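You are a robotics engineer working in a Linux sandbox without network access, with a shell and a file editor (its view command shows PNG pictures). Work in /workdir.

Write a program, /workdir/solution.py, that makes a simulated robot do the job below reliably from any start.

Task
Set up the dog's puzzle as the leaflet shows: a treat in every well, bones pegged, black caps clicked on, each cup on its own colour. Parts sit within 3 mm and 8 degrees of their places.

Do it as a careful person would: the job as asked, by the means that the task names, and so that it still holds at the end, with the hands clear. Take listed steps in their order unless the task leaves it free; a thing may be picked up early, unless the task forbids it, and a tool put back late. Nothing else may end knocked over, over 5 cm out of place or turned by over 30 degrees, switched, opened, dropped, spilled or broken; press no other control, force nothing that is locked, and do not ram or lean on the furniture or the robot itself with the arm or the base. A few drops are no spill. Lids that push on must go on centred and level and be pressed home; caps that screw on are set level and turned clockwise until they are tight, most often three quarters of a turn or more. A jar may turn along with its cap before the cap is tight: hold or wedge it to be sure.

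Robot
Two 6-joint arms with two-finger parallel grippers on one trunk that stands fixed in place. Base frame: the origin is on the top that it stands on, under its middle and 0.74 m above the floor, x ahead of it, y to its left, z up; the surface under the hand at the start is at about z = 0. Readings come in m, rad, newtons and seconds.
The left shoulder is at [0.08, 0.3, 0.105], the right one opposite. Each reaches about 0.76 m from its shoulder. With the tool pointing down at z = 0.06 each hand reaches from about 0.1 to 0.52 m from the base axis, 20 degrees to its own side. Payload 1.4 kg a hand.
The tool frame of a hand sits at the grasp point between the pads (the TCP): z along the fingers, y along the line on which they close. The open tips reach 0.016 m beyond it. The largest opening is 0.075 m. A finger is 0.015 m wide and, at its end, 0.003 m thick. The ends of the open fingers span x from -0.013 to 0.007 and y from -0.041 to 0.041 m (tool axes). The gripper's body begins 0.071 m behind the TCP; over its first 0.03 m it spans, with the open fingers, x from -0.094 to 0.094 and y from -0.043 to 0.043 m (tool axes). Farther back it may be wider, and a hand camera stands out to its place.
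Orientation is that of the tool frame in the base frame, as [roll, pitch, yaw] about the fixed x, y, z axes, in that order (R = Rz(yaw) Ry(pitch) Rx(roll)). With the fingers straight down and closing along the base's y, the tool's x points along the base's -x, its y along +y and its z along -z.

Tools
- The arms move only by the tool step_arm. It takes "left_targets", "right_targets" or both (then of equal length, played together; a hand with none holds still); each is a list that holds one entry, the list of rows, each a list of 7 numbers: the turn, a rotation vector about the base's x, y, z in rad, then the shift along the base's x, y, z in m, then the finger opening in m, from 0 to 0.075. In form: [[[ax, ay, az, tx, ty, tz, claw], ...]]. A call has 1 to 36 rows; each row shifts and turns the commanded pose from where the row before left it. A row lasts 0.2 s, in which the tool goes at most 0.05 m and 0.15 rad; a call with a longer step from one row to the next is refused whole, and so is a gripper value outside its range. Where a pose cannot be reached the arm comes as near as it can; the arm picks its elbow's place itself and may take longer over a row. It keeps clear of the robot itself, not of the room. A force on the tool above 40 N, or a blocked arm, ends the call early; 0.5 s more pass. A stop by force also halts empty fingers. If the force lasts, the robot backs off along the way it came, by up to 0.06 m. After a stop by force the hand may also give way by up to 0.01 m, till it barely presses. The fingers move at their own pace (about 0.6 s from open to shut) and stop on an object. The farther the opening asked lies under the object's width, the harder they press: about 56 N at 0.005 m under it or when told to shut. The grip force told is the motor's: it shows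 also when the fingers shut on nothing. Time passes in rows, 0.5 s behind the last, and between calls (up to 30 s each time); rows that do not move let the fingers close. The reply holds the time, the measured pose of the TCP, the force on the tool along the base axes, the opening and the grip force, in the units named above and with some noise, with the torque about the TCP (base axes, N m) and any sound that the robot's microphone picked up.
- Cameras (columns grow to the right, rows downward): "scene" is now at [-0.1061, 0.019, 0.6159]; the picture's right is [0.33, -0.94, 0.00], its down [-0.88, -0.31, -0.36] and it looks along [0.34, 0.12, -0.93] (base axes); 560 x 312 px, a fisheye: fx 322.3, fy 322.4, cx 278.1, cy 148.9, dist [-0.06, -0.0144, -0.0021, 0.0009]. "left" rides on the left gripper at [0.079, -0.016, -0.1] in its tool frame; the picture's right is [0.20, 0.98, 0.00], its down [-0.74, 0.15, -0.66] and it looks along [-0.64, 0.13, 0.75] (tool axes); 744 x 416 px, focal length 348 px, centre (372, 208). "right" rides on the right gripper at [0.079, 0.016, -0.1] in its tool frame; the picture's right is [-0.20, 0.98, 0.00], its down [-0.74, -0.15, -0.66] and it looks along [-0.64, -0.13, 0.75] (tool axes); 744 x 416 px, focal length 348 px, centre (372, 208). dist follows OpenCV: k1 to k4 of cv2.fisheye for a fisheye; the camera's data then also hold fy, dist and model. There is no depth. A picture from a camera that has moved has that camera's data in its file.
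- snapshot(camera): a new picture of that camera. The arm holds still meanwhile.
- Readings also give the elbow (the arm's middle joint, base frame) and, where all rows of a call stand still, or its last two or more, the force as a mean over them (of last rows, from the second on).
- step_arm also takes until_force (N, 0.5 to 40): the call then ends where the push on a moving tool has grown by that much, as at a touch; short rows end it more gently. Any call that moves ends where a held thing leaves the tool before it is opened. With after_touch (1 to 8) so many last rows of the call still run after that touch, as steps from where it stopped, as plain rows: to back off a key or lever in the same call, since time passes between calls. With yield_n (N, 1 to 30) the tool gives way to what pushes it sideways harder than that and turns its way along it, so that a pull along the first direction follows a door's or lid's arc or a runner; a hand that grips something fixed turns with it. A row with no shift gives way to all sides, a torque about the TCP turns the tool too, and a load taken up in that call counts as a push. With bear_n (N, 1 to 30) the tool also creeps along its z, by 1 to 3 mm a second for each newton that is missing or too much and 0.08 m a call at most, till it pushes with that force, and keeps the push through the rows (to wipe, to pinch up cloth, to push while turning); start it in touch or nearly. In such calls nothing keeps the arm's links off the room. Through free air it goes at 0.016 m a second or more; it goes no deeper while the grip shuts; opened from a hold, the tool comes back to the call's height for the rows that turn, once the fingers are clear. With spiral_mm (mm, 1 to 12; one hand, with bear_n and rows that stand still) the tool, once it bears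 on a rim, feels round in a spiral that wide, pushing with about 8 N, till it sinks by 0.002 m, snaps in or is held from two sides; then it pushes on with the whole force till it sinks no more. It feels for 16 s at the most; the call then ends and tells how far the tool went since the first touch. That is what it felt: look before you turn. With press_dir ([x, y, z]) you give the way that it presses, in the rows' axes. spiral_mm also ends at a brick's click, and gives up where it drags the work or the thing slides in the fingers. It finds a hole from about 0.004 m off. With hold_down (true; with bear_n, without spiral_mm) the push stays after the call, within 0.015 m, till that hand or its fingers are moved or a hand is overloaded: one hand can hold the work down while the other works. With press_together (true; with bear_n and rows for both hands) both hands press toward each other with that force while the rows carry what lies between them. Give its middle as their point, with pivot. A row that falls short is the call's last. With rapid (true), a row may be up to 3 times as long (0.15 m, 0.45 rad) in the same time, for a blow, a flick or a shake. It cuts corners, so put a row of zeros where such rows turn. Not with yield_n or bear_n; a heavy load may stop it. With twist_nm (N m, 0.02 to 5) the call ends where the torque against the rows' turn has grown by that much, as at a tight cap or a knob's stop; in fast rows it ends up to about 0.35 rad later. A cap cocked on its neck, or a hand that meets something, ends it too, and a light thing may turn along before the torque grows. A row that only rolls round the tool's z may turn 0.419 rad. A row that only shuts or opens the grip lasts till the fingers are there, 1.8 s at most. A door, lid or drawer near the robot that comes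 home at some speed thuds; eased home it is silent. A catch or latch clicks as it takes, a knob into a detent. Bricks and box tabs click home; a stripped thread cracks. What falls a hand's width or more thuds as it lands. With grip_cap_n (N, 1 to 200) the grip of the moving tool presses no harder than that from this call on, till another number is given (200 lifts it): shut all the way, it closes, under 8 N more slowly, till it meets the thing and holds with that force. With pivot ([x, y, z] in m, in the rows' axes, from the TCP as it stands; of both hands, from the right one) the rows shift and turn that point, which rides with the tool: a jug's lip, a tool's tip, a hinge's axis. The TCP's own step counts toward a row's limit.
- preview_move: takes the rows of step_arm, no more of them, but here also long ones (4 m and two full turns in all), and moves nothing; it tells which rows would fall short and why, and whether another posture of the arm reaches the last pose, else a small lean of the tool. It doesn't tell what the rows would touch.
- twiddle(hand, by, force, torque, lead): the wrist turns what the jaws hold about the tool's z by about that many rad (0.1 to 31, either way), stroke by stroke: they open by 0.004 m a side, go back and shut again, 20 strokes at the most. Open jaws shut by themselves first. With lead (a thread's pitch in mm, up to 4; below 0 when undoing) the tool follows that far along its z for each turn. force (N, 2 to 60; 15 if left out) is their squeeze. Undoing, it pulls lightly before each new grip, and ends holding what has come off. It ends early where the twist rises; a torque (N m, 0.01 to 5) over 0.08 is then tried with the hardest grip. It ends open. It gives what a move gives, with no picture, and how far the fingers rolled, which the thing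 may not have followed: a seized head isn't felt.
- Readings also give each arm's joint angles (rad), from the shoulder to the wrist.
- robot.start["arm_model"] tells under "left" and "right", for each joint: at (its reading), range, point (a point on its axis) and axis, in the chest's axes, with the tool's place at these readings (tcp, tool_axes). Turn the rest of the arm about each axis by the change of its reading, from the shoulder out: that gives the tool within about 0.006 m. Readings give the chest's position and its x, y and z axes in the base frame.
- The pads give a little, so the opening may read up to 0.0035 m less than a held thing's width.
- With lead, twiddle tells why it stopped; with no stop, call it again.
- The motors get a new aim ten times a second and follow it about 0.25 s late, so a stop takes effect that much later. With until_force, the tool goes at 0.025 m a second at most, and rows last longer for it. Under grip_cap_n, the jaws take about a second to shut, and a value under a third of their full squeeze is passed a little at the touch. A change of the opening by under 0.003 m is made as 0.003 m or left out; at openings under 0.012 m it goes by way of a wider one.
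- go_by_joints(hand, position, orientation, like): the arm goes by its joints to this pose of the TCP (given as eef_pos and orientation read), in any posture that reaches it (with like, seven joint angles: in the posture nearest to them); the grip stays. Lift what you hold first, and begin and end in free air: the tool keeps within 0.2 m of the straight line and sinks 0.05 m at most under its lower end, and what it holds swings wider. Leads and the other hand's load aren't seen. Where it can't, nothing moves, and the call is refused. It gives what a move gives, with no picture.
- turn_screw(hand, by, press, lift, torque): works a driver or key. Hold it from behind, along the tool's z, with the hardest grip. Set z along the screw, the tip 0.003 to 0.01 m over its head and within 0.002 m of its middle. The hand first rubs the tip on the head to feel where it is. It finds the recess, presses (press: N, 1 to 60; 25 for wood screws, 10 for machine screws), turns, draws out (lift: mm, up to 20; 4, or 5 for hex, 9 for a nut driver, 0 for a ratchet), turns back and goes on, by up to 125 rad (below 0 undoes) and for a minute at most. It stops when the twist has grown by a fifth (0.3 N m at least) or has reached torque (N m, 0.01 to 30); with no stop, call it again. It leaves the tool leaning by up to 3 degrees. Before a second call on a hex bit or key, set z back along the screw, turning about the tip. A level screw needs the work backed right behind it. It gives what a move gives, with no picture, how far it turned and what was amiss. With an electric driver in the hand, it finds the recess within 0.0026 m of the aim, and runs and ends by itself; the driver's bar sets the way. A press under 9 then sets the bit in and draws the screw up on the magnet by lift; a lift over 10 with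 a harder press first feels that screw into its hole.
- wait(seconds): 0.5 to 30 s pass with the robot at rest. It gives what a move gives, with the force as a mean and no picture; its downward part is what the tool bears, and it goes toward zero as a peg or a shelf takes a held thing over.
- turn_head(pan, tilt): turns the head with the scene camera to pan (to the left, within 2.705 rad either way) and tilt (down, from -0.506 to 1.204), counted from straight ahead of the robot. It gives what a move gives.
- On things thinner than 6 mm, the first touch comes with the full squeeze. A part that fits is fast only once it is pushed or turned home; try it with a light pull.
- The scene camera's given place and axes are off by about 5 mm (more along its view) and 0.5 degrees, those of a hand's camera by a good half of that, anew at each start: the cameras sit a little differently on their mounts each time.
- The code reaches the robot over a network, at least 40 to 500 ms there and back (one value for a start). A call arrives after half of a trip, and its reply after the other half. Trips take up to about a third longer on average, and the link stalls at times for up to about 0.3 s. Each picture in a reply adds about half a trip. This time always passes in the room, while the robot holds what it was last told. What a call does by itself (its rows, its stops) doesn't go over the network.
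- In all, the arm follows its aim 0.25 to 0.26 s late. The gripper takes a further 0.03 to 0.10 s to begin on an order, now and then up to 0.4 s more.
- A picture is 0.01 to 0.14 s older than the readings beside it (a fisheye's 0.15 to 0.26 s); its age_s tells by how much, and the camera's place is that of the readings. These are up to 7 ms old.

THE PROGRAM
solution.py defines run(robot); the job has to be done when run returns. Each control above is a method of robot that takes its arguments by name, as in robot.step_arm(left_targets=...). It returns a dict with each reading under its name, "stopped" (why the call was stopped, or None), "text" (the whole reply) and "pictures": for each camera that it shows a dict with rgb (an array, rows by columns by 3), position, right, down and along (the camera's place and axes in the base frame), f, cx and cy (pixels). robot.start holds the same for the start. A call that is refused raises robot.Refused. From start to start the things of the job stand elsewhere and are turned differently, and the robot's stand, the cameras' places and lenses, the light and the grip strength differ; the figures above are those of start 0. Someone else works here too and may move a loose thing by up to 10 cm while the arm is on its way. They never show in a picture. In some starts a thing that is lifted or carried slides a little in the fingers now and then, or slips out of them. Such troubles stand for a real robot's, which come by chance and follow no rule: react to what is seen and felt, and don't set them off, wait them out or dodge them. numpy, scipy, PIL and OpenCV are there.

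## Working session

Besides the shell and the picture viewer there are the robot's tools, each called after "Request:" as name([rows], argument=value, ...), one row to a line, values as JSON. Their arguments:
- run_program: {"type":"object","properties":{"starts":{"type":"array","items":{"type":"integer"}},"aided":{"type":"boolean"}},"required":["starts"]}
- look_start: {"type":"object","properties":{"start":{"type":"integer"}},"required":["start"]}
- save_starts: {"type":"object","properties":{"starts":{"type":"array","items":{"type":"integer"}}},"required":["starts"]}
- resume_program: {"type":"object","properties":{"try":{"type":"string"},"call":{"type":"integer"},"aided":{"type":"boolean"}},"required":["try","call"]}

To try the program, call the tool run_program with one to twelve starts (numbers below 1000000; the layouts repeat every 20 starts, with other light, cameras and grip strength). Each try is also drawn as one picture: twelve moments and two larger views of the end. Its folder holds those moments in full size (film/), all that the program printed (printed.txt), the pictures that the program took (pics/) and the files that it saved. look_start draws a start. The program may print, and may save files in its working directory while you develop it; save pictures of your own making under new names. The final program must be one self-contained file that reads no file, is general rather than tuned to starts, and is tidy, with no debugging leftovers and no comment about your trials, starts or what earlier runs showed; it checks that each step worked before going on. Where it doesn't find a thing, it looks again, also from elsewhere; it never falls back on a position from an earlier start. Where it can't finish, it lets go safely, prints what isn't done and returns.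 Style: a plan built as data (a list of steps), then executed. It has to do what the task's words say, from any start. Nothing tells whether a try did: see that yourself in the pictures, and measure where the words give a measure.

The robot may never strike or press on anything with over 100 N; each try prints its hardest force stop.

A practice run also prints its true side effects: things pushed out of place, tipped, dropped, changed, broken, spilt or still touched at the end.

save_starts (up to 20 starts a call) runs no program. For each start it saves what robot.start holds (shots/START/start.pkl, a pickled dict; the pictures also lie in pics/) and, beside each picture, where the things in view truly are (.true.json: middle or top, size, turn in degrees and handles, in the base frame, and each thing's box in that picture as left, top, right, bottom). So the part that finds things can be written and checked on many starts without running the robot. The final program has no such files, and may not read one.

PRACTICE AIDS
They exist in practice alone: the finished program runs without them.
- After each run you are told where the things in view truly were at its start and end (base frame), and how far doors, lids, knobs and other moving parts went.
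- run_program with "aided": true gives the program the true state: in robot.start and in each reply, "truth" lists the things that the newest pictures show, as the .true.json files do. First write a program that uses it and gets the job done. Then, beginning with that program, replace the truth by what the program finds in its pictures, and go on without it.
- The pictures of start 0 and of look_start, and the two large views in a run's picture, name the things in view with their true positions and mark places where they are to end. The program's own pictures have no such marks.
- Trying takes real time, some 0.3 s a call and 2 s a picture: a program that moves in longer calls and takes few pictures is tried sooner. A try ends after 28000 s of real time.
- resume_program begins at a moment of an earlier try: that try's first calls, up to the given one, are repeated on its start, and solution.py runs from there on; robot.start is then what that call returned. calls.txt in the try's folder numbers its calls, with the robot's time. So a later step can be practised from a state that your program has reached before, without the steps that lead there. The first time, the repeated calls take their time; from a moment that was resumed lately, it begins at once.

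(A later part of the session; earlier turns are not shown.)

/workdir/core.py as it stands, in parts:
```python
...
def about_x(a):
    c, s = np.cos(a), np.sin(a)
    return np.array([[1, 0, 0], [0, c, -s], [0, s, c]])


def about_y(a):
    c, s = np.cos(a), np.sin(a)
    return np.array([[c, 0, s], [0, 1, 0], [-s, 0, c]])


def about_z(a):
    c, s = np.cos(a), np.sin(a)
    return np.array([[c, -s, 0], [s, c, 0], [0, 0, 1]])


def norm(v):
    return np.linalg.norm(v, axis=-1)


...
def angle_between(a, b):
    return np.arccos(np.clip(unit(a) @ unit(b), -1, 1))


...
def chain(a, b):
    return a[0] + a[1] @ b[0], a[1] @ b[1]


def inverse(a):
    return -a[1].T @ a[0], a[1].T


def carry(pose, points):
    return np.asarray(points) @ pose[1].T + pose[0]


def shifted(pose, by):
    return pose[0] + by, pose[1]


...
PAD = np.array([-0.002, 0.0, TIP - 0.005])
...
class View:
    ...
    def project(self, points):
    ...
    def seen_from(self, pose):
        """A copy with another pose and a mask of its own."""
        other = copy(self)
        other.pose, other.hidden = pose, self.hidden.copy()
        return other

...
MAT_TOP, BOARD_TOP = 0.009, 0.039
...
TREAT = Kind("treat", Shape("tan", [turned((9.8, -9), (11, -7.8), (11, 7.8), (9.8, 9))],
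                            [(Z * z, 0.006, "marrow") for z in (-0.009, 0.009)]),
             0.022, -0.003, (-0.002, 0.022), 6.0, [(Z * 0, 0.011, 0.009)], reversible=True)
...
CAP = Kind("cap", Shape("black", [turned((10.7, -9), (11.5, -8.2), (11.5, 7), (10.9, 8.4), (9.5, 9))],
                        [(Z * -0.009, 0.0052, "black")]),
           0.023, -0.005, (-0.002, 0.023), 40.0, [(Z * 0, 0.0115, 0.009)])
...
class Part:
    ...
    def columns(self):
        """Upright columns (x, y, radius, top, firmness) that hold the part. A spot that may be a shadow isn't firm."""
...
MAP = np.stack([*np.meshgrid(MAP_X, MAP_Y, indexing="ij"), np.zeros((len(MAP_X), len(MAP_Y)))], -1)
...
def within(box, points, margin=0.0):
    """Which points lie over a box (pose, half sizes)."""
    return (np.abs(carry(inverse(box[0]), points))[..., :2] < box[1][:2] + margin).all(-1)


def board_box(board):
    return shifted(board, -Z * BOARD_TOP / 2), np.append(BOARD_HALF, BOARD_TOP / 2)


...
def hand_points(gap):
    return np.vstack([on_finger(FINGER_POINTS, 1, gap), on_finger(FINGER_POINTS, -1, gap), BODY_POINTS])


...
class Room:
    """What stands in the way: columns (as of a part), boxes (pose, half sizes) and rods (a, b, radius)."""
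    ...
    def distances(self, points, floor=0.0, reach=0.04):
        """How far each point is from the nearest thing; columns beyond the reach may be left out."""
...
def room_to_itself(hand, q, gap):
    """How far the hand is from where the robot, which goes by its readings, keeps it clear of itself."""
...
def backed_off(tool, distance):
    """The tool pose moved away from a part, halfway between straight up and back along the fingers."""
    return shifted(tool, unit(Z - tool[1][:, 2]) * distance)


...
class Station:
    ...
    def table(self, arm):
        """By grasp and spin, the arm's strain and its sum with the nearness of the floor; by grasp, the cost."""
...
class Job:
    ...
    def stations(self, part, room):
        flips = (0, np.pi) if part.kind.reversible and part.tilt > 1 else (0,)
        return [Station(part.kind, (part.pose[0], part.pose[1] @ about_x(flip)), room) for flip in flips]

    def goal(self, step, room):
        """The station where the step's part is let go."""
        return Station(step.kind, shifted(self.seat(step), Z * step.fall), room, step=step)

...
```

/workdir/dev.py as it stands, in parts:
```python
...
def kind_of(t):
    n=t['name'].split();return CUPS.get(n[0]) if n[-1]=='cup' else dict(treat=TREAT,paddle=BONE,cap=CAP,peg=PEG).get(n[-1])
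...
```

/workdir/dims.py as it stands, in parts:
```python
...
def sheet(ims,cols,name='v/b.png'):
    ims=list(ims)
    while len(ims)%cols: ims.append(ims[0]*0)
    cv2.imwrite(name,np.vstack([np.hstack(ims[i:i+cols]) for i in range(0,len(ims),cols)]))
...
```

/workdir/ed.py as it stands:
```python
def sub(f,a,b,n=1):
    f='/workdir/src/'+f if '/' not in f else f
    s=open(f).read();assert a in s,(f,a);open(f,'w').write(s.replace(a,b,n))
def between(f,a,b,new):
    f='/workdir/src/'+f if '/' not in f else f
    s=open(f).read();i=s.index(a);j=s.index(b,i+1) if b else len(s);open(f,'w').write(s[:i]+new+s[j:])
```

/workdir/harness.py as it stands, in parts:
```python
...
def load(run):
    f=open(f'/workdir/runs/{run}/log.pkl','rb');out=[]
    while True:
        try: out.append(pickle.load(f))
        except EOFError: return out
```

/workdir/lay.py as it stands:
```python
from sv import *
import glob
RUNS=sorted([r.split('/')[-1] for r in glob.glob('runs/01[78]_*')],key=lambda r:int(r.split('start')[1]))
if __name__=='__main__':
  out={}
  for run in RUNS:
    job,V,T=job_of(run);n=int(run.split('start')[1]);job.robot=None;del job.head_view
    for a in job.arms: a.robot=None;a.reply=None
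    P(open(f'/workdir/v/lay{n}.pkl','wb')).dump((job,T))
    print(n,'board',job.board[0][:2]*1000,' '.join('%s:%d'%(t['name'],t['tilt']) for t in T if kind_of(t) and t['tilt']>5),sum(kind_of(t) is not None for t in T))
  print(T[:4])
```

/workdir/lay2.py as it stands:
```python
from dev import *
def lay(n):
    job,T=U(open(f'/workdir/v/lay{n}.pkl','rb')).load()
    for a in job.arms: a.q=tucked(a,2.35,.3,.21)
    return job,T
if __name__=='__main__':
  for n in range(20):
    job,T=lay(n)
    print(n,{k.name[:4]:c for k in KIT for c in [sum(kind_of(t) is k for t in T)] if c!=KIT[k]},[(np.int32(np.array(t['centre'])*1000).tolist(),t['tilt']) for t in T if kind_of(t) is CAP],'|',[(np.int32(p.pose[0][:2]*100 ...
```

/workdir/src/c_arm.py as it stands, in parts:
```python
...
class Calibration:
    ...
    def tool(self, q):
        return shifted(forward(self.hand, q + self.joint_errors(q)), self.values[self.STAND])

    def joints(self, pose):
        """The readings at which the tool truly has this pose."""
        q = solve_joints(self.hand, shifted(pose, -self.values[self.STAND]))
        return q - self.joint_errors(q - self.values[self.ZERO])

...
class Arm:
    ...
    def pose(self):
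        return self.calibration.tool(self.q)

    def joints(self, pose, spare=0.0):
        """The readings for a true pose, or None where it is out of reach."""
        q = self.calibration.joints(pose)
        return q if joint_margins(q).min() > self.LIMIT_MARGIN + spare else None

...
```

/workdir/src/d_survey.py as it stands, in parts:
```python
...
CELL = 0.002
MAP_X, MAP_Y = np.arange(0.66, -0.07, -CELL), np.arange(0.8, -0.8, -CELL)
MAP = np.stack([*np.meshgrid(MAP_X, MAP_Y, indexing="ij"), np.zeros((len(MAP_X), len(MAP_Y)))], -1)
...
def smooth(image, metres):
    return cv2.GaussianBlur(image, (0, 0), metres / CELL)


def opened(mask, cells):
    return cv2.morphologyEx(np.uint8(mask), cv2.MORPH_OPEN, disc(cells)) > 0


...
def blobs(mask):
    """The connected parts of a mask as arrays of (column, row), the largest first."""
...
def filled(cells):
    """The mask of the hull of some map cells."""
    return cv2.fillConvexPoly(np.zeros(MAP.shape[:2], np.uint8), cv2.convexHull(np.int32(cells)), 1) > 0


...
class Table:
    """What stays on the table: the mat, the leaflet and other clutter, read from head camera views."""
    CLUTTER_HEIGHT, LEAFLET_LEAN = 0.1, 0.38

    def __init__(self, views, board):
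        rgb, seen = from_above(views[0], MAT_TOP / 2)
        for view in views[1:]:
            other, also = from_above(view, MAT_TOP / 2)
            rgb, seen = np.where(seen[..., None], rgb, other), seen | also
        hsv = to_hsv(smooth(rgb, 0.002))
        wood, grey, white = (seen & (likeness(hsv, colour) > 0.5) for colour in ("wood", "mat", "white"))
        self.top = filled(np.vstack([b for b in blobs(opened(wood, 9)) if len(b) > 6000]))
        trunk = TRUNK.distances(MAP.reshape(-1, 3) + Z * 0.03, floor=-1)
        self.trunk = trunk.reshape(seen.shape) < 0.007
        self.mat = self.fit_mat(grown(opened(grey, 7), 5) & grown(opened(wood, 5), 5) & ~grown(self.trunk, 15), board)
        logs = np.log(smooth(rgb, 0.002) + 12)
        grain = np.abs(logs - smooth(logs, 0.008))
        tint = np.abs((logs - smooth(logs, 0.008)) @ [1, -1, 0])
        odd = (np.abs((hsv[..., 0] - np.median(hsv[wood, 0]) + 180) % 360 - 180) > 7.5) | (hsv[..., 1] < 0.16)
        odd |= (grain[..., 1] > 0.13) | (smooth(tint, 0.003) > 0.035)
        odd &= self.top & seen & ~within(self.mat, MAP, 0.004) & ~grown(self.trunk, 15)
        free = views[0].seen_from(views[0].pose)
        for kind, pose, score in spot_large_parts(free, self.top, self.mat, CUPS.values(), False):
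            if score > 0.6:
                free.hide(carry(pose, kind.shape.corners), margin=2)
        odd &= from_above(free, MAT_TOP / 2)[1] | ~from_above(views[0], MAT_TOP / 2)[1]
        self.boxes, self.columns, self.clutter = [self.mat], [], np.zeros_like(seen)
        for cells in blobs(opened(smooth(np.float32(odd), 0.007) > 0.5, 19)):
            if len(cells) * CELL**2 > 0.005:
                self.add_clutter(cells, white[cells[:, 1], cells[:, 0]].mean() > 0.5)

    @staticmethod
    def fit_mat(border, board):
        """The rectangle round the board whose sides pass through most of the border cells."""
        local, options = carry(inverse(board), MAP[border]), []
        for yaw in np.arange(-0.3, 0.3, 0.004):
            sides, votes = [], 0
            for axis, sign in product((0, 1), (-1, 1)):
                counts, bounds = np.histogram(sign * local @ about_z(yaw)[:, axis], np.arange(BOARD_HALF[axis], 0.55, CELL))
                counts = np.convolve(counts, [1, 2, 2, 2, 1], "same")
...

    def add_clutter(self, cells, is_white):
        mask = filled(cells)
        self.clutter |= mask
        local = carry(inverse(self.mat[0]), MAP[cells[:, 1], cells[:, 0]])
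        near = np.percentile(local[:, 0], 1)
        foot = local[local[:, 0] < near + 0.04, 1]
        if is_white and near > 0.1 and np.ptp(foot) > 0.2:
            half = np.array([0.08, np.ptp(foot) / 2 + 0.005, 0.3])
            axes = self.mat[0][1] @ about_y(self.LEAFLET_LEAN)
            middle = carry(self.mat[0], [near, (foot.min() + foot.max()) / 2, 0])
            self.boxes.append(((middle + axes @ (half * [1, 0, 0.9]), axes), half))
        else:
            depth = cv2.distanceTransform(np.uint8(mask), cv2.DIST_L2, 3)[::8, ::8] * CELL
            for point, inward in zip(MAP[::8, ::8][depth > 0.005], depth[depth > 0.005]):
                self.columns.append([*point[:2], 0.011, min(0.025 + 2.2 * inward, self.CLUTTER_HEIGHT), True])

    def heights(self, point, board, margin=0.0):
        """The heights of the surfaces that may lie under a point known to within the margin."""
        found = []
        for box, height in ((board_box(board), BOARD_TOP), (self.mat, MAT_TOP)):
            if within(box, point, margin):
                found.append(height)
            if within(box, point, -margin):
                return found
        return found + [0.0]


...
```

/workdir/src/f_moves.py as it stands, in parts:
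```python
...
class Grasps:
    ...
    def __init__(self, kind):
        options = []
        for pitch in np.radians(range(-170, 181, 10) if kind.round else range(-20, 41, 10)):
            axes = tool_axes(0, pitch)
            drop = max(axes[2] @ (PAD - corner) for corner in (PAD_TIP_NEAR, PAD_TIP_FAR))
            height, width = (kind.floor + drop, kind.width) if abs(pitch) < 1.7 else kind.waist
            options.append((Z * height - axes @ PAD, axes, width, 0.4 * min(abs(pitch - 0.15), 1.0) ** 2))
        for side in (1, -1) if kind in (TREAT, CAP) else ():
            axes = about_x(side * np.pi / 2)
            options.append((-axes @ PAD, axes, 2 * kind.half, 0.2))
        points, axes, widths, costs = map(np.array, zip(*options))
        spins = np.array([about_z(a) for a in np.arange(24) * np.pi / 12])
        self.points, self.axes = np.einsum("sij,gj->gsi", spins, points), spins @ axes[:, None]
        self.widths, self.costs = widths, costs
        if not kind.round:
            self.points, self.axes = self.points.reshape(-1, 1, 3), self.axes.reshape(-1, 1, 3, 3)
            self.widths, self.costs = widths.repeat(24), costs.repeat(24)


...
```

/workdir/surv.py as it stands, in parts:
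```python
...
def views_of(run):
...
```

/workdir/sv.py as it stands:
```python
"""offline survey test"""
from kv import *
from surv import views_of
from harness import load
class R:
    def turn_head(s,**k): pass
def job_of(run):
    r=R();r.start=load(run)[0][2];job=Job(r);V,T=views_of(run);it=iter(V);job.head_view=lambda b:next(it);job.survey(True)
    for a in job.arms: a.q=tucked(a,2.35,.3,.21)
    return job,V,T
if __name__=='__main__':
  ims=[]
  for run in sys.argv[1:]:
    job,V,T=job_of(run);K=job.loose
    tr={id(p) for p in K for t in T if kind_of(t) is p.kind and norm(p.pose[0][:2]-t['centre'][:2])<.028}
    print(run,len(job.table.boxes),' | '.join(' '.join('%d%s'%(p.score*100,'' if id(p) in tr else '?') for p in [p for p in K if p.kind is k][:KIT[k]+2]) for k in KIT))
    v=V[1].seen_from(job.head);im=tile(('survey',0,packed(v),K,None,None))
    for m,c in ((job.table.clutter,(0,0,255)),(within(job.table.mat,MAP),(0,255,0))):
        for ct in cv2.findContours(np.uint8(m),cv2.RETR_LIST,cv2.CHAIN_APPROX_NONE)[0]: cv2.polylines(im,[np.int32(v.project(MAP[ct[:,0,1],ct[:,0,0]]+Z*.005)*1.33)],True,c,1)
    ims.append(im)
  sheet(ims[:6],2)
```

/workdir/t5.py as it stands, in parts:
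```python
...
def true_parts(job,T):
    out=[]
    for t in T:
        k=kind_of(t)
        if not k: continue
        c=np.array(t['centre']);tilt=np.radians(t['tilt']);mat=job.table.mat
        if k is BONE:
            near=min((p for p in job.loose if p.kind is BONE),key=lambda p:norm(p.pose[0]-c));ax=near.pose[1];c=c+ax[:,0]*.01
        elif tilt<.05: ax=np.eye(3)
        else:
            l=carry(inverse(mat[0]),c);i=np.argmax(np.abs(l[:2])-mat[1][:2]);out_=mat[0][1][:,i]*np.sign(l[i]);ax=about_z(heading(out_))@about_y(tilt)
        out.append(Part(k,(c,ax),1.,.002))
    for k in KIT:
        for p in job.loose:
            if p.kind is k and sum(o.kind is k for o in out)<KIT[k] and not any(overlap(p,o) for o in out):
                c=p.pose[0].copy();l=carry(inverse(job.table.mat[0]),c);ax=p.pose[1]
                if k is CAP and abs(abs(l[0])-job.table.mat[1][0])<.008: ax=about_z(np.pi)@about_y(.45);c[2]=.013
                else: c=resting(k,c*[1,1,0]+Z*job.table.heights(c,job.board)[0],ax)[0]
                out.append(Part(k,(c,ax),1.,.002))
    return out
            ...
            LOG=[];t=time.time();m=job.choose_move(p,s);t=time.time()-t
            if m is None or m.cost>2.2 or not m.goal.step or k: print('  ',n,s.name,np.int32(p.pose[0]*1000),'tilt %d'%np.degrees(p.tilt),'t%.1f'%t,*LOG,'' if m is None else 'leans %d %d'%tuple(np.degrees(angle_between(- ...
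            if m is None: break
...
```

```bash
cd /workdir; python3 - <<'E'
from ed import *
sub('/workdir/t5.py',"    out=[]\n    for t in T:","    out=[];off=np.median([np.array(t['centre'])-p.pose[0] for t in T for p in job.loose if p.kind is kind_of(t) and p.kind is not BONE and t['tilt']<3 and norm(p.pose[0]-t['centre'])<.02],0)*[1,1,0]\n    for t in T:")
sub('/workdir/t5.py',"c=np.array(t['centre']);","c=np.array(t['centre'])-off;")
sub('/workdir/t5.py',"if k is CAP and abs(abs(l[0])-job.table.mat[1][0])<.008: ax=about_z(np.pi)@about_y(.45);c[2]=.013","if k is CAP and abs(abs(l[0])-job.table.mat[1][0]-.006)<.012: ax=about_z(np.pi)@about_y(.45);c=carry(job.table.mat[0],[-job.table.mat[1][0]-.01,l[1],.013])")
sub('/workdir/t5.py',"if p.kind is k and sum","if p.kind is k and not within(board_box(job.board),p.pose[0]) and p.pose[0][1]<.3 and sum")
sub('/workdir/t5.py',"if m is None or m.cost>2.2 or not m.goal.step or k:","if m is None or m.cost>2.2 or not m.goal.step:")
E
(python3 t5.py 0 1 2 3 4 5 6 7 8 9 > /tmp/a.txt 2>&1 & python3 t5.py 10 11 12 13 14 15 16 17 18 19 > /tmp/b.txt 2>&1; wait); cat /tmp/a.txt /tmp/b.txt | cut -c1-230 | grep -v '^[0-9]'
```

```text
   0 treat 7 [512 305  11] tilt 90 t1.4   way inf after 2 []   way 4.69 after 27 [('l', 28, [439, 299]), ('l', 12, [250, 11])] leans 20 20
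   0 treat 8 [419 383  11] tilt 90 t1.3   way inf after 5 []   way 5.58 after 27 [('l', 8, [439, 299]), ('l', 12, [250, 79])] leans 0 0
   1 treat 8 [523 272  11] tilt 90 t1.1   way inf after 2 []   way 4.06 after 1 [('l', 10, [279, 279]), ('l', 17, [256, 75])] leans 20 45
   1 cap 1 [ 140 -287    9] tilt 0 t1.0   way inf after 4 []   way 5.30 after 5 [('r', 13, [299, -300]), ('r', 18, [360, 41])] leans 40 15
   3 cap 2 [ 167 -244   13] tilt 25 t1.0   way inf after 6 []   way 2.97 after 4 [('r', 12, [299, -380]), ('r', 18, [356, -98])] leans 24 25
   5 treat 8 [521 215  11] tilt 90 t1.1   way inf after 3 []   way inf after 11 [] 
   5 cap 2 [ 162 -256   13] tilt 25 t1.0   way inf after 5 []   way 3.50 after 6 [('r', 11, [239, -240]), ('r', 18, [355, -94])] leans 34 35
   6 treat 6 [383 693  11] tilt 90 t1.1   way inf after 2 []   way 3.97 after 2 [('l', 10, [339, 539]), ('l', 17, [256, 245])] leans 20 45
   6 treat 7 [446 691  11] tilt 90 t1.2   way inf after 2 []   way inf after 11 [] 
   6 treat 8 [159 417  11] tilt 90 t1.2   way inf after 6 []   way 4.19 after 7 [('l', 8, [259, 539]), ('l', 12, [254, 381])] leans 0 0
   7 purple cup [392 385  25] tilt 13 t1.0   way inf after 5 []   way inf after 9 [] 
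   9 treat 8 [273 381  11] tilt 90 t1.1   way inf after 6 []   way 3.55 after 2 [('l', 24, [339, 319]), ('l', 17, [248, 77])] leans 20 45
   10 treat 8 [159 -89  11] tilt 90 t1.1   way 3.19 after 11 [('l', 12, [252, -128])]   way 3.19 after 4 [('l', 12, [252, -128])] leans 40 50
   11 treat 8 [424 173  11] tilt 90 t1.3   way inf after 7 []   way 5.11 after 34 [('l', 8, [219, 99]), ('l', 22, [261, -129])] leans 0 0
   11 purple cup [523  64  27] tilt 17 t0.9   way inf after 0 []   way 2.33 after 1 [('l', 21, [359, 0]), ('r', 18, [261, -333])] leans 23 15
   13 treat 7 [182 130  11] tilt 90 t1.1   way 3.62 after 6 [('l', 22, [201, -245])]   way 2.62 after 1 [('l', 11, [179, 79]), ('r', 17, [201, -245])] leans 30 35
   13 treat 8 [466 -35  11] tilt 90 t1.2   way inf after 4 []   way 6.23 after 22 [('l', 30, [379, -80]), ('r', 12, [201, -177])] leans 40 19
   14 treat 7 [118 218  11] tilt 90 t1.3   way inf after 9 []   way inf after 53 [] 
   14 treat 8 [242 427  11] tilt 90 t0.1   way 2.75 after 5 [('l', 12, [206, 117])] leans 40 50
   15 treat 1 the right arm has no free way False
   15 treat 7 [354 120  11] tilt 90 t1.1   way inf after 6 []   way 3.25 after 2 [('r', 11, [259, -60]), ('r', 17, [204, -251])] leans 30 35
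   15 treat 8 [ 116 -137   11] tilt 90 t1.1   way 5.05 after 11 [('l', 12, [204, -183])]   way 3.53 after 6 [('l', 11, [159, -60]), ('r', 16, [204, -183])] leans 30 37
   15 cap 2 [  89 -550    9] tilt 179 t1.0   way inf after 0 []   way 6.34 after 5 [('r', 3, [159, -540]), ('r', 22, [159, -540]), ('r', 17, [308, -353])] leans 40 29
   15 cap 2 [ 159 -540   20] tilt 90 t1.0   way inf after 0 []   way 2.61 after 1 [('r', 12, [159, -540]), ('r', 17, [308, -353])] leans 40 25
   18 treat 7 [519 319  11] tilt 90 t1.1   way inf after 2 []   way inf after 10 [] 
   18 treat 8 [271 484  11] tilt 90 t1.1   way inf after 5 []   way 3.70 after 2 [('l', 24, [259, 439]), ('l', 17, [256, 181])] leans 20 45
   19 treat 8 [322 333  11] tilt 90 t0.0   way 2.63 after 6 [('l', 12, [263, 27])] leans 40 50
   19 purple cup [524 207  27] tilt 18 t0.9   way inf after 1 []   way 2.89 after 1 [('l', 21, [259, 159]), ('r', 19, [264, -176])] leans 25 15
```

```bash
cd /workdir; cat > t6.py <<'E'
from t5 import *
def why(job,p):
    room=job.room(p)
    for s in job.stations(p,room):
      for a in job.arms:
        st,b,c=s.table(a)
        for g in np.argsort(c)[:5]:
            if c[g]==np.inf: break
            sp=b[g].argmin();tool=chain(s.pose,(s.grasps.points[g,sp],s.grasps.axes[g,sp]));gap=s.grasps.widths[g]+FINGER_PLAY;P=hand_points(gap);f=P[:,2]>-.03;o=''
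            for pose in (tool,backed_off(tool,.02),backed_off(tool,.04),shifted(tool,Z*.04)):
                q=a.joints(pose)
                if q is None: o+=' X';continue
                W=carry(pose,P);R={'col':Room(room.columns,[],[]),**{'box%d'%i:Room(np.zeros((0,5)),[x],[]) for i,x in enumerate(room.boxes)},'trunk':TRUNK}
                D={k:r.distances(W,floor=-1) for k,r in R.items()};D['floor']=W[:,2]
                for m,n in ((f,'f'),(~f,'b')):
                    k=min(D,key=lambda k:D[k][m].min())
                    if D[k][m].min()<.006: o+=' %s:%s %.1f'%(n,k,D[k][m].min()*1000)
                it=room_to_itself(a.hand,q,gap)
                o+=' self %.0f'%(it*1000)*int(it<.015)+' |'
            print('   ',a.hand,g,'%.1f'%c[g],'lean %d'%np.degrees(angle_between(-tool[1][:,2],Z)),'camside %d'%np.sign(-tool[1][2,0]),o)
if __name__=='__main__':
  for it in sys.argv[1:]:
    n,x,y=map(int,it.split(','));job,T=lay(n);job.loose=true_parts(job,T)
    for a in job.arms: a.refused=[]
    p=min(job.loose,key=lambda p:norm(p.pose[0][:2]*1000-[x,y]));job.loose=[o for o in job.loose if o.kind is not TREAT]
    print(n,p.kind.name,p.pose[0]*1000,[(np.int32(b[0][0]*1000),np.int32(b[1]*1000)) for b in job.table.boxes[1:]]);why(job,p)
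E
python3 t6.py 5,521,215 6,446,691 18,519,319 14,118,218 7,392,385
```

```text
5 treat [521.  215.2  11. ] [(array([684, -30, 221], dtype=int32), array([ 80, 224, 300], dtype=int32))]
    left 27 0.0 lean 10 camside 1  f:box1 -9.4 b:box1 -37.1 | f:box1 -3.4 b:box1 -28.0 | f:box1 5.2 b:box1 -19.0 | f:box1 2.5 b:box1 -22.2 |
    left 28 0.1 lean 20 camside 1  f:box1 -4.9 b:box1 -15.9 | f:box1 0.5 b:box1 -5.4 | b:box1 5.1 | f:box1 4.8 b:box1 -1.1 |
    left 29 0.2 lean 30 camside 1  f:box1 -2.8 b:col -3.7 | f:box1 2.1 | | f:box1 5.0 |
    left 37 0.3 lean 15 camside -1  f:col -4.1 b:col -8.9 | f:col 0.8 | | |
    left 36 0.3 lean 15 camside 1  f:box1 -3.9 b:box1 -23.5 | f:box1 -1.2 b:box1 -16.1 | f:box1 2.1 b:box1 -8.8 | f:box1 1.3 b:box1 -8.6 |
    right 29 4.4 lean 52 camside 1  f:box1 -11.0 b:box1 -22.9 | f:box1 -2.2 b:box1 -11.1 | b:col -0.2 | f:box1 1.2 b:box1 -8.1 |
    left 9 0.0 lean 10 camside 1  f:box1 -9.4 b:box1 -35.5 | f:box1 -1.8 b:box1 -26.5 | b:box1 -17.5 | f:box1 3.9 b:box1 -20.7 |
    left 10 0.1 lean 20 camside 1  f:box1 -4.1 b:box1 -13.8 | f:box1 2.6 b:box1 -3.3 | | b:box1 1.0 |
    left 11 0.2 lean 30 camside 1  f:box1 -2.0 b:col -3.7 | f:box1 4.5 | | |
    left 36 0.3 lean 15 camside -1  f:col -4.1 b:col -8.9 | f:col 0.8 | | |
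    left 37 0.3 lean 15 camside 1  f:box1 -3.9 b:box1 -23.5 | f:box1 -1.2 b:box1 -16.1 | f:box1 2.1 b:box1 -8.8 | f:box1 1.3 b:box1 -8.6 |
    right 11 4.3 lean 52 camside 1  f:box1 -9.6 b:box1 -20.5 | f:box1 -0.3 b:box1 -8.6 | b:col -0.2 | f:box1 3.4 b:box1 -5.6 |
6 treat [446.3 691.1  11. ] [(array([685, 289, 221], dtype=int32), array([ 80, 224, 300], dtype=int32))]
    left 36 0.4 lean 30 camside 1  f:box0 -2.8 | | | |
    left 29 0.4 lean 30 camside 1  f:floor 3.1 b:col -3.7 | | | |
    left 30 0.5 lean 40 camside 1  f:floor 2.5 b:col -5.5 | b:col 2.7 | | |
    left 28 0.6 lean 24 camside 1  f:floor -1.2 | | | |
    left 27 1.8 lean 31 camside 1  f:floor -4.5 | | | |
    left 11 0.4 lean 30 camside 1  f:floor 3.1 b:col -3.7 | | | |
    left 37 0.4 lean 30 camside 1  f:box0 -2.8 | | | |
    left 12 0.5 lean 40 camside 1  f:floor 2.5 b:col -5.7 | b:col 5.4 | | |
    left 10 0.6 lean 24 camside 1  f:floor -1.2 | | | |
    left 9 1.8 lean 31 camside 1  f:floor -4.5 | | | |
18 treat [519.1 319.6  11. ] [(array([686,  77, 221], dtype=int32), array([ 80, 225, 300], dtype=int32))]
    left 27 0.0 lean 10 camside 1  f:box1 -10.6 b:box1 -35.4 | f:box1 -1.7 b:box1 -26.4 | b:box1 -17.4 | f:box1 3.1 b:box1 -20.6 |
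    left 28 0.1 lean 20 camside 1  f:box1 -6.1 b:box1 -14.3 | f:box1 2.2 b:box1 -3.8 | | b:box1 0.5 |
    left 29 0.2 lean 30 camside 1  f:box1 -4.5 | f:box1 3.8 | | |
    left 36 0.3 lean 0 camside 1  f:box1 -14.3 b:box1 -27.6 | f:box1 -6.9 b:box1 -20.2 | f:box1 -1.9 b:box1 -12.8 | f:box1 -1.9 b:box1 -12.8 |
    left 37 0.4 lean 0 camside -1  f:box0 -3.0 b:box1 2.6 | b:box1 2.6 | b:box1 2.6 | b:box1 2.6 |
    left 9 0.0 lean 10 camside 1  f:box1 -9.1 b:box1 -33.8 | f:box1 -0.9 b:box1 -24.8 | b:box1 -15.8 | f:box1 4.7 b:box1 -19.0 |
    left 10 0.1 lean 20 camside 1  f:box1 -4.7 b:box1 -12.2 | f:box1 4.3 b:box1 -1.7 | | b:box1 2.6 |
    left 11 0.2 lean 30 camside 1  f:box1 -3.8 | | | |
    left 37 0.3 lean 0 camside -1  f:box1 -14.3 b:box1 -27.6 | f:box1 -6.9 b:box1 -20.2 | f:box1 -1.9 b:box1 -12.8 | f:box1 -1.9 b:box1 -12.8 |
    left 36 0.4 lean 0 camside 1  f:box0 -3.0 b:box1 2.6 | b:box1 2.6 | b:box1 2.6 | b:box1 2.6 |
14 treat [118.6 218.4  11. ] [(array([638,  13, 221], dtype=int32), array([ 80, 225, 300], dtype=int32))]
    left 37 0.0 lean 0 camside -1  f:box0 -3.0 b:trunk -7.9 self -24 | f:trunk 3.6 b:trunk -9.4 self -17 | b:trunk -6.1 self -8 | b:trunk -6.1 self -8 |
    left 7 0.0 lean 10 camside -1  f:box0 1.2 self 10 | self 8 | self 9 | self 6 |
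    left 8 0.1 lean 0 camside 1  f:floor 6.0 self -5 | self -7 | self -5 | self -5 |
    left 6 0.1 lean 20 camside -1  f:box0 0.4 | | | self 14 |
    left 9 0.1 lean 10 camside 1  f:floor 4.8 b:trunk -8.7 self -19 | b:trunk -10.4 self -17 | b:trunk -6.8 self -15 | b:trunk -4.2 self -12 |
    right 36 0.2 lean 30 camside 1  f:box0 -5.8 b:trunk 1.6 self -8 | f:trunk 4.0 self -1 | f:trunk 5.8 self 2 | f:trunk 5.6 self 2 |
    right 8 0.6 lean 15 camside 1  f:floor 0.9 self 9 | self 10 | self 11 | self 10 |
    right 7 0.6 lean 17 camside -1  f:floor 0.0 self 15 | | | self 15 |
    right 9 0.6 lean 17 camside 1  f:floor -0.2 self 3 | self 4 | self 6 | self 9 |
    right 26 0.6 lean 15 camside 1  f:trunk -7.2 b:trunk 4.8 self -8 | f:trunk 0.6 self -4 | self 0 | self -4 |
    left 36 0.0 lean 0 camside 1  f:box0 -3.0 b:trunk -7.9 self -24 | f:trunk 3.6 b:trunk -9.4 self -17 | b:trunk -6.1 self -8 | b:trunk -6.1 self -8 |
    left 25 0.0 lean 10 camside -1  f:box0 1.1 self 12 | self 11 | self 12 | self 9 |
    left 26 0.0 lean 0 camside 0  f:box0 2.4 self 1 | self -1 | self 1 | self 1 |
    left 24 0.1 lean 20 camside -1  f:box0 -0.6 | | | |
    left 27 0.1 lean 10 camside 1  f:floor 4.8 b:trunk -7.5 self -18 | b:trunk -9.3 self -16 | b:trunk -5.6 self -14 | b:trunk -2.8 self -11 |
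    right 37 0.2 lean 30 camside 1  f:box0 -5.8 b:trunk 1.6 self -8 | f:trunk 4.0 self -1 | f:trunk 5.8 self 2 | f:trunk 5.6 self 2 |
    right 26 0.6 lean 15 camside -1  f:box0 -1.8 | | | |
    right 25 0.6 lean 17 camside -1  f:box0 -2.8 | | | |
    right 27 0.6 lean 17 camside 1  f:floor -0.2 self 5 | self 6 | self 7 | self 11 |
    right 8 0.6 lean 15 camside 1  f:trunk -4.0 b:trunk 4.8 self -6 | f:trunk 4.9 self -5 | self 0 | self -5 |
7 purple cup [392.9 385.8  25. ] [(array([688, -62, 221], dtype=int32), array([ 80, 192, 300], dtype=int32))]
    left 18 0.1 lean 4 camside -1  f:col -10.1 b:col -4.8 | f:col -8.0 b:col -1.9 | f:col 0.4 | f:col 0.5 |
    left 19 0.1 lean 8 camside 1  f:col -10.5 b:col -7.7 | f:col -5.0 b:col 4.1 | f:col 3.1 | f:col 1.1 |
    left 17 0.1 lean 13 camside -1  f:col -9.8 b:col -7.5 | f:col -10.4 b:col -4.2 | f:col -5.5 b:col 5.8 | f:col -3.0 |
    left 20 0.2 lean 17 camside 1  f:col -9.8 b:col -1.6 | f:col -2.7 | f:col 4.2 | f:col 2.7 |
    left 15 0.2 lean 8 camside -1  f:col -9.7 b:col 3.8 | f:col -9.6 b:col 5.0 | f:col -3.4 | f:col -3.3 |
```

```bash
cd /workdir; cat > cr2.py <<'E'
from lay2 import *
from surv import views_of
from lay import RUNS
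from dims import sheet
ims=[]
for it in sys.argv[1:]:
    n,x,y=map(int,it.split(','));job,T=lay(n);v=views_of(RUNS[n])[0][1].seen_from(job.head);c=v.project(np.array([x,y,10])/1000);s=4.5
    M=np.array([[s,0,250-s*c[0]],[0,s,200-s*c[1]]]);im=cv2.warpAffine(np.uint8(v.rgb[...,::-1]),M,(500,400),flags=cv2.INTER_CUBIC)
    pr=lambda p:np.int32(v.project(p)*s+M[:,2])
    for ct in cv2.findContours(np.uint8(job.table.clutter),cv2.RETR_LIST,cv2.CHAIN_APPROX_NONE)[0]: cv2.polylines(im,[pr(MAP[ct[:,0,1],ct[:,0,0]]+Z*.005)],True,(0,0,255),1)
    for pose,h in job.table.boxes[1:]: cv2.polylines(im,[pr(carry(pose,np.array([[-1,-1,-.9],[-1,1,-.9],[-1,1,0],[-1,-1,0]])*h))],True,(0,255,0),1)
    cv2.putText(im,it,(3,13),0,.5,(0,255,255),1);ims.append(im)
sheet(ims,3)
E
python3 cr2.py 5,521,215 6,446,691 18,519,319 7,392,385 1,523,272 0,512,305; grep -n "def sheet" -A8 dims.py
```

```text
12:def sheet(ims,cols,name='v/b.png'):
13-    ims=list(ims)
14-    while len(ims)%cols: ims.append(ims[0]*0)
15-    cv2.imwrite(name,np.vstack([np.hstack(ims[i:i+cols]) for i in range(0,len(ims),cols)]))
16-M={'treat':(lambda p:Shape('tan',[turned((11-p[1],-p[2]),(p[0],p[1]-p[2]),(p[0],p[2]-p[1]),(11-p[1],p[2]))],[(Z*p[2]/1000,p[3]/1000,'marrow'),(-Z*p[2]/1000,p[3]/1000,'marrow')]),[11,1.2,9,6.2]),
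17- 'peg':(lambda p:Shape('orange',[turned((p[0]-.8,-19),(p[0],-18),(p[0],p[1]),(p[2]-p[3],p[1]+.01),(p[2],p[1]+p[3]),(p[2],19-p[4]),(p[2]-.3*p[4],19-.3*p[4]),(p[2]-p[4],19))]),[3.7,-3,9,1.5,2.5]),
18- 'cup':(lambda p,c='green':Shape(c,[turned((p[0],-21),(p[1],p[2]),(p[3],p[4]),(p[5],19.5),(p[6],21),facets=56)]),[22,21.5,-9,18.5,-3,17,15.5]),
19- 'paddle':(lambda p:Shape('white',[bone_plate(p[0],p[1:4],p[4:6],p[6]),turned((p[7],p[6]-12),(p[7],12))],[(Z*.012,p[8]/1000,'dark'),(np.array([-.032,0,p[6]/1000-.012]),p[9]/1000,'dark')]),[15.5,10,49,12,42,11,6,12,5.4,4.4]),
20- 'cap':(lambda p:Shape('black',[turned((p[0]-p[1],-p[3]),(p[0],p[1]-p[3]),(p[0],p[3]-p[2]),(p[0]-p[2],p[3]))]),[11,.8,1.5,9])}
```

View /workdir/v/b.png

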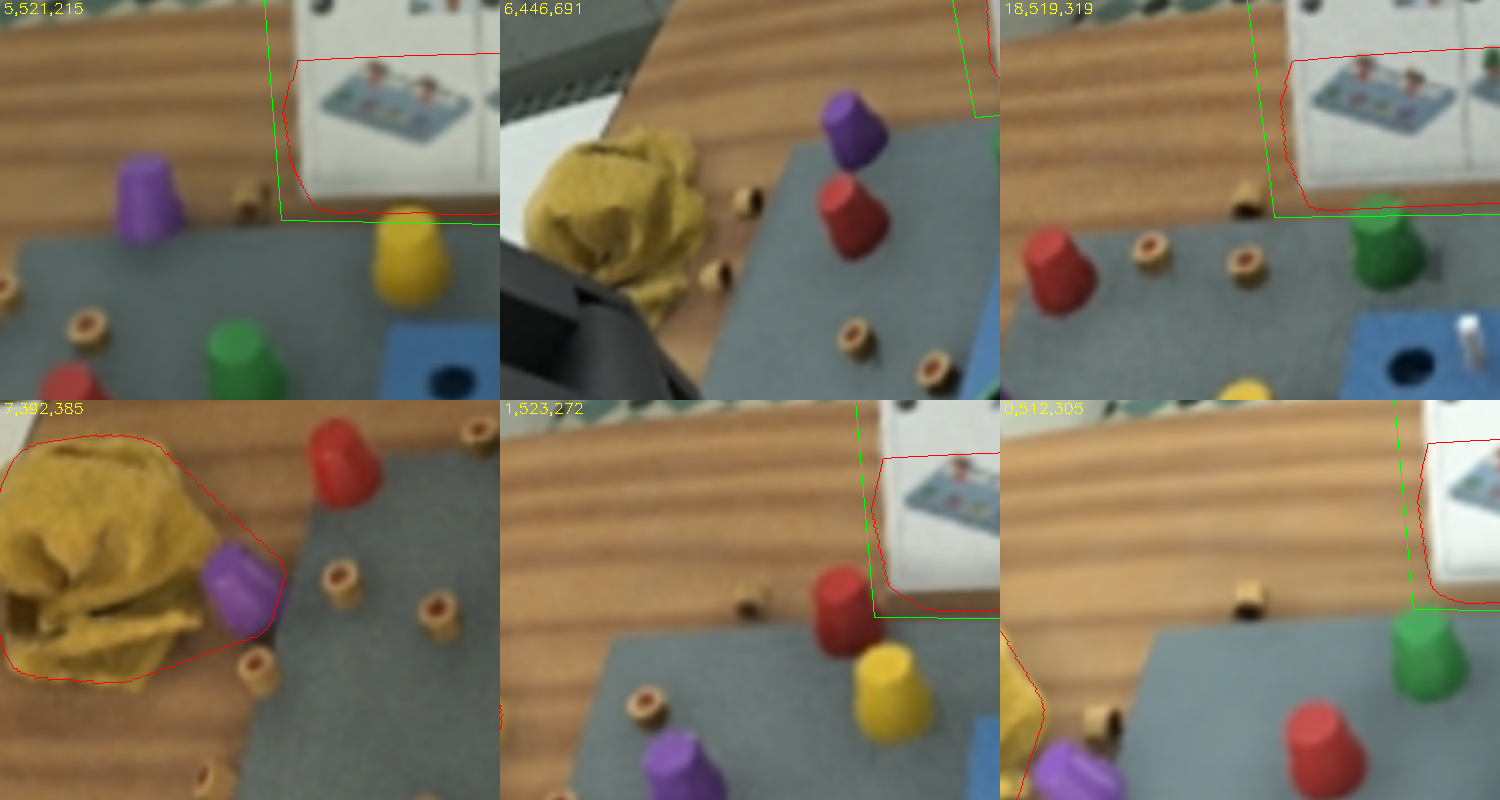

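```bash
cd /workdir; python3 - <<'E'
from ed import *
d='d_survey.py'
sub(d,"np.arange(0.8, -0.8, -CELL)","np.arange(0.9, -0.9, -CELL)")
sub(d,"            if score > 0.6:\n","            if score > (0.6 if kind.shape.colour == \"yellow\" else 0.45):\n")
between(d,"        self.boxes, self.columns, self.clutter = [self.mat]","    @staticmethod",'''        self.boxes = [(self.mat[0], self.mat[1] - [self.MAT_SLACK, self.MAT_SLACK, 0])]
        self.columns, self.clutter = [], np.zeros_like(seen)
        for cells in blobs(opened(smooth(np.float32(odd), 0.007) > 0.5, 19)):
            if len(cells) * CELL**2 > 0.005:
                mask = filled(cells)
                self.clutter |= mask
                paper = MAP[opened(mask & white & odd, 3)] + Z * MAT_TOP / 2
                if len(paper) < len(cells) / 2 or not self.add_leaflet(paper, views[0].pose[0]):
                    self.add_heap(mask)

''')
between(d,"    def add_clutter(","    def heights(",'''    def add_leaflet(self, points, eye):
        """Takes a wide white patch behind the mat for the leaflet, which leans back. Tells whether it did."""
        near = np.percentile(carry(inverse(self.mat[0]), points)[:, 0], 1)
        foot = chain(self.mat[0], (X * near, about_y(self.LEAFLET_LEAN)))
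        points, eye = carry(inverse(foot), points), carry(inverse(foot), eye)
        across = (eye + (points - eye) * eye[0] / (eye[0] - points[:, :1]))[:, 1]
        left, right = np.percentile(across, [0.3, 99.7])
        if near < 0.1 or right - left < 0.2:
            return False
        half = np.array([0.08, (right - left) / 2 + 0.004, 0.3])
        self.boxes.append(((carry(foot, [half[0] - 0.003, (left + right) / 2, 0.9 * half[2]]), foot[1]), half))
        return True

    def add_heap(self, mask):
        """Something of unknown shape, taken to be highest in its middle. Its fringe may be just shadow."""
        depth = cv2.distanceTransform(np.uint8(mask), cv2.DIST_L2, 3)[::8, ::8] * CELL
        for point, inward in zip(MAP[::8, ::8][depth > 0.005], depth[depth > 0.005]):
            self.columns.append([*point[:2], 0.011, min(0.025 + 2.2 * inward, self.CLUTTER_HEIGHT), inward > 0.025])

''')
sub(d,"CLUTTER_HEIGHT, LEAFLET_LEAN = 0.1, 0.38","CLUTTER_HEIGHT, LEAFLET_LEAN = 0.1, 0.38\n    MAT_SLACK = 0.003       # a fingertip may graze the mat's edge")
sub('f_moves.py',"""        for side in (1, -1) if kind in (TREAT, CAP) else ():
            axes = about_x(side * np.pi / 2)
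            options.append((-axes @ PAD, axes, 2 * kind.half, 0.2))
""","""        for side, (short, cost) in product((1, -1) if kind in (TREAT, CAP) else (), ((0.0, 0.2), (0.007, 0.6))):
            axes = about_x(side * np.pi / 2)
            options.append((-axes @ (PAD + Z * short), axes, 2 * kind.half, cost))
""")
E
./build.sh; python3 lay.py > /dev/null; python3 cr2.py 5,521,215 6,446,691 18,519,319 7,392,385 15,400,-700 0,512,305; python3 -c "
from lay2 import *
for n in range(20):
    j,T=lay(n);b=j.table.boxes[1:]
    print(n,[(np.int32(carry(inverse(j.table.mat[0]),carry(p,[-h[0],0,-.9*h[2]]))[:2]*1000).tolist(),int(h[1]*1000)) for p,h in b],len(j.table.columns),end='; ')
"
```

```text
0 [([182, 0], 211)] 201; 1 [([183, 0], 211)] 204; 2 [([183, -1], 211)] 207; 3 [([182, -18], 211)] 215; 4 [([183, 1], 210)] 191; 5 [([183, 0], 212)] 194; 6 [([184, -5], 213)] 71; 7 [([187, 0], 210)] 177; 8 [([174, -12], 210)] 209; 9 [([181, 0], 212)] 207; 10 [([181, -42], 215)] 185; 11 [([175, -66], 216)] 163; 12 [([182, 0], 211)] 201; 13 [([182, 7], 217)] 131; 14 [([183, 0], 211)] 208; 15 [([184, 8], 217)] 816; 16 [([182, 0], 211)] 205; 17 [([186, -2], 210)] 193; 18 [([183, -2], 211)] 203; 19 [([177, 13], 211)] 170; 
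```

View /workdir/v/b.png

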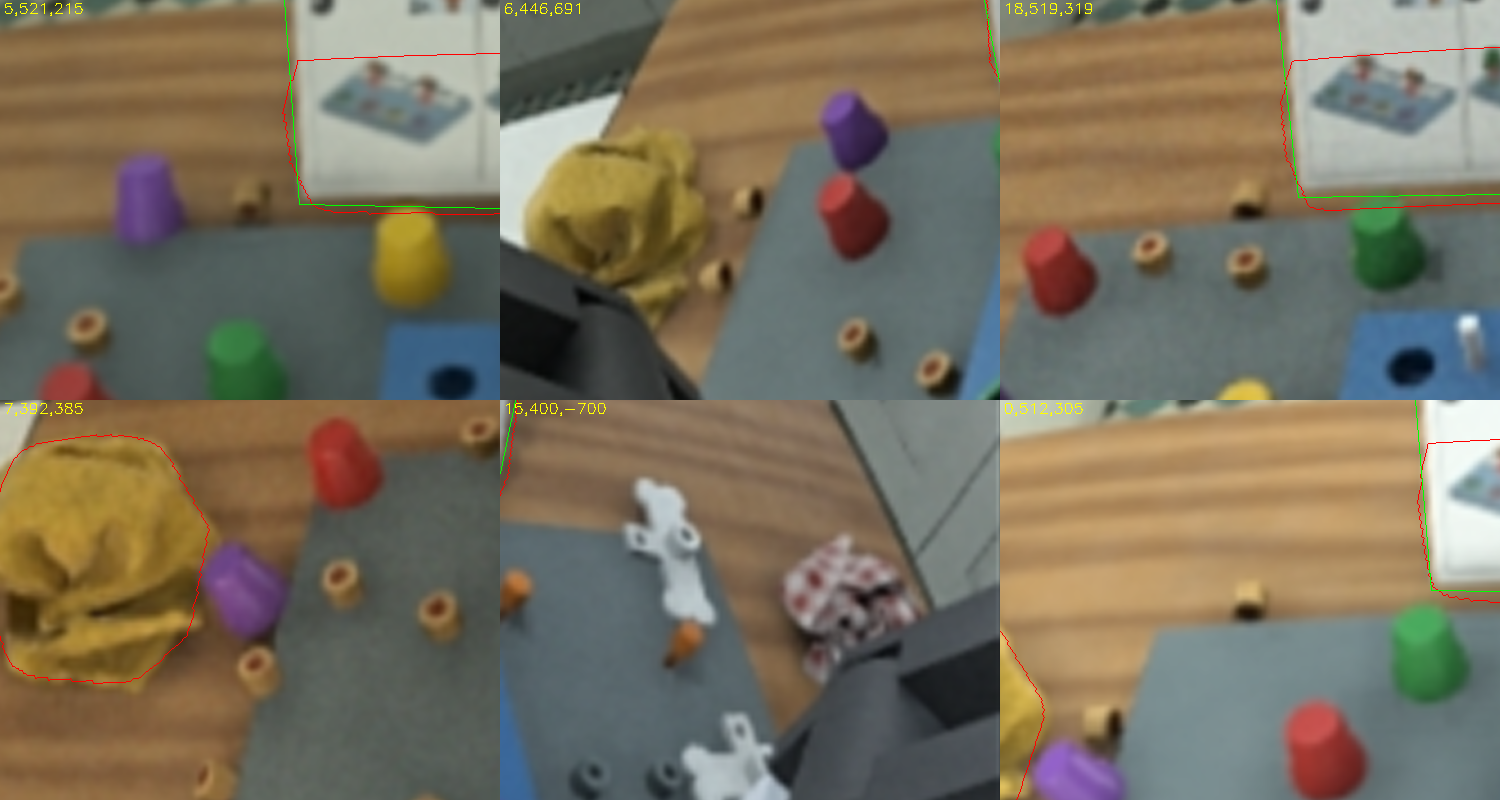

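```bash
cd /workdir; python3 cr2.py 15,250,-500 2,297,-260 10,291,-479 8,295,-260 15,100,500 6,300,-400; python3 - <<'E'
import json,glob,collections
c=collections.Counter()
for f in glob.glob('/workdir/shots/*/pics/*.true.json'):
    d=json.load(open(f)); d=d if isinstance(d,list) else d.get('things',d)
    for t in d: c[t['name']]+=1
print(c)
E
```

```text
Counter({'marrow treat': 459, 'bone paddle': 120, 'lock peg': 117, 'green puzzle cup': 60, 'yellow puzzle cup': 60, 'purple puzzle cup': 60, 'red puzzle cup': 57, 'black post cap': 27})
```

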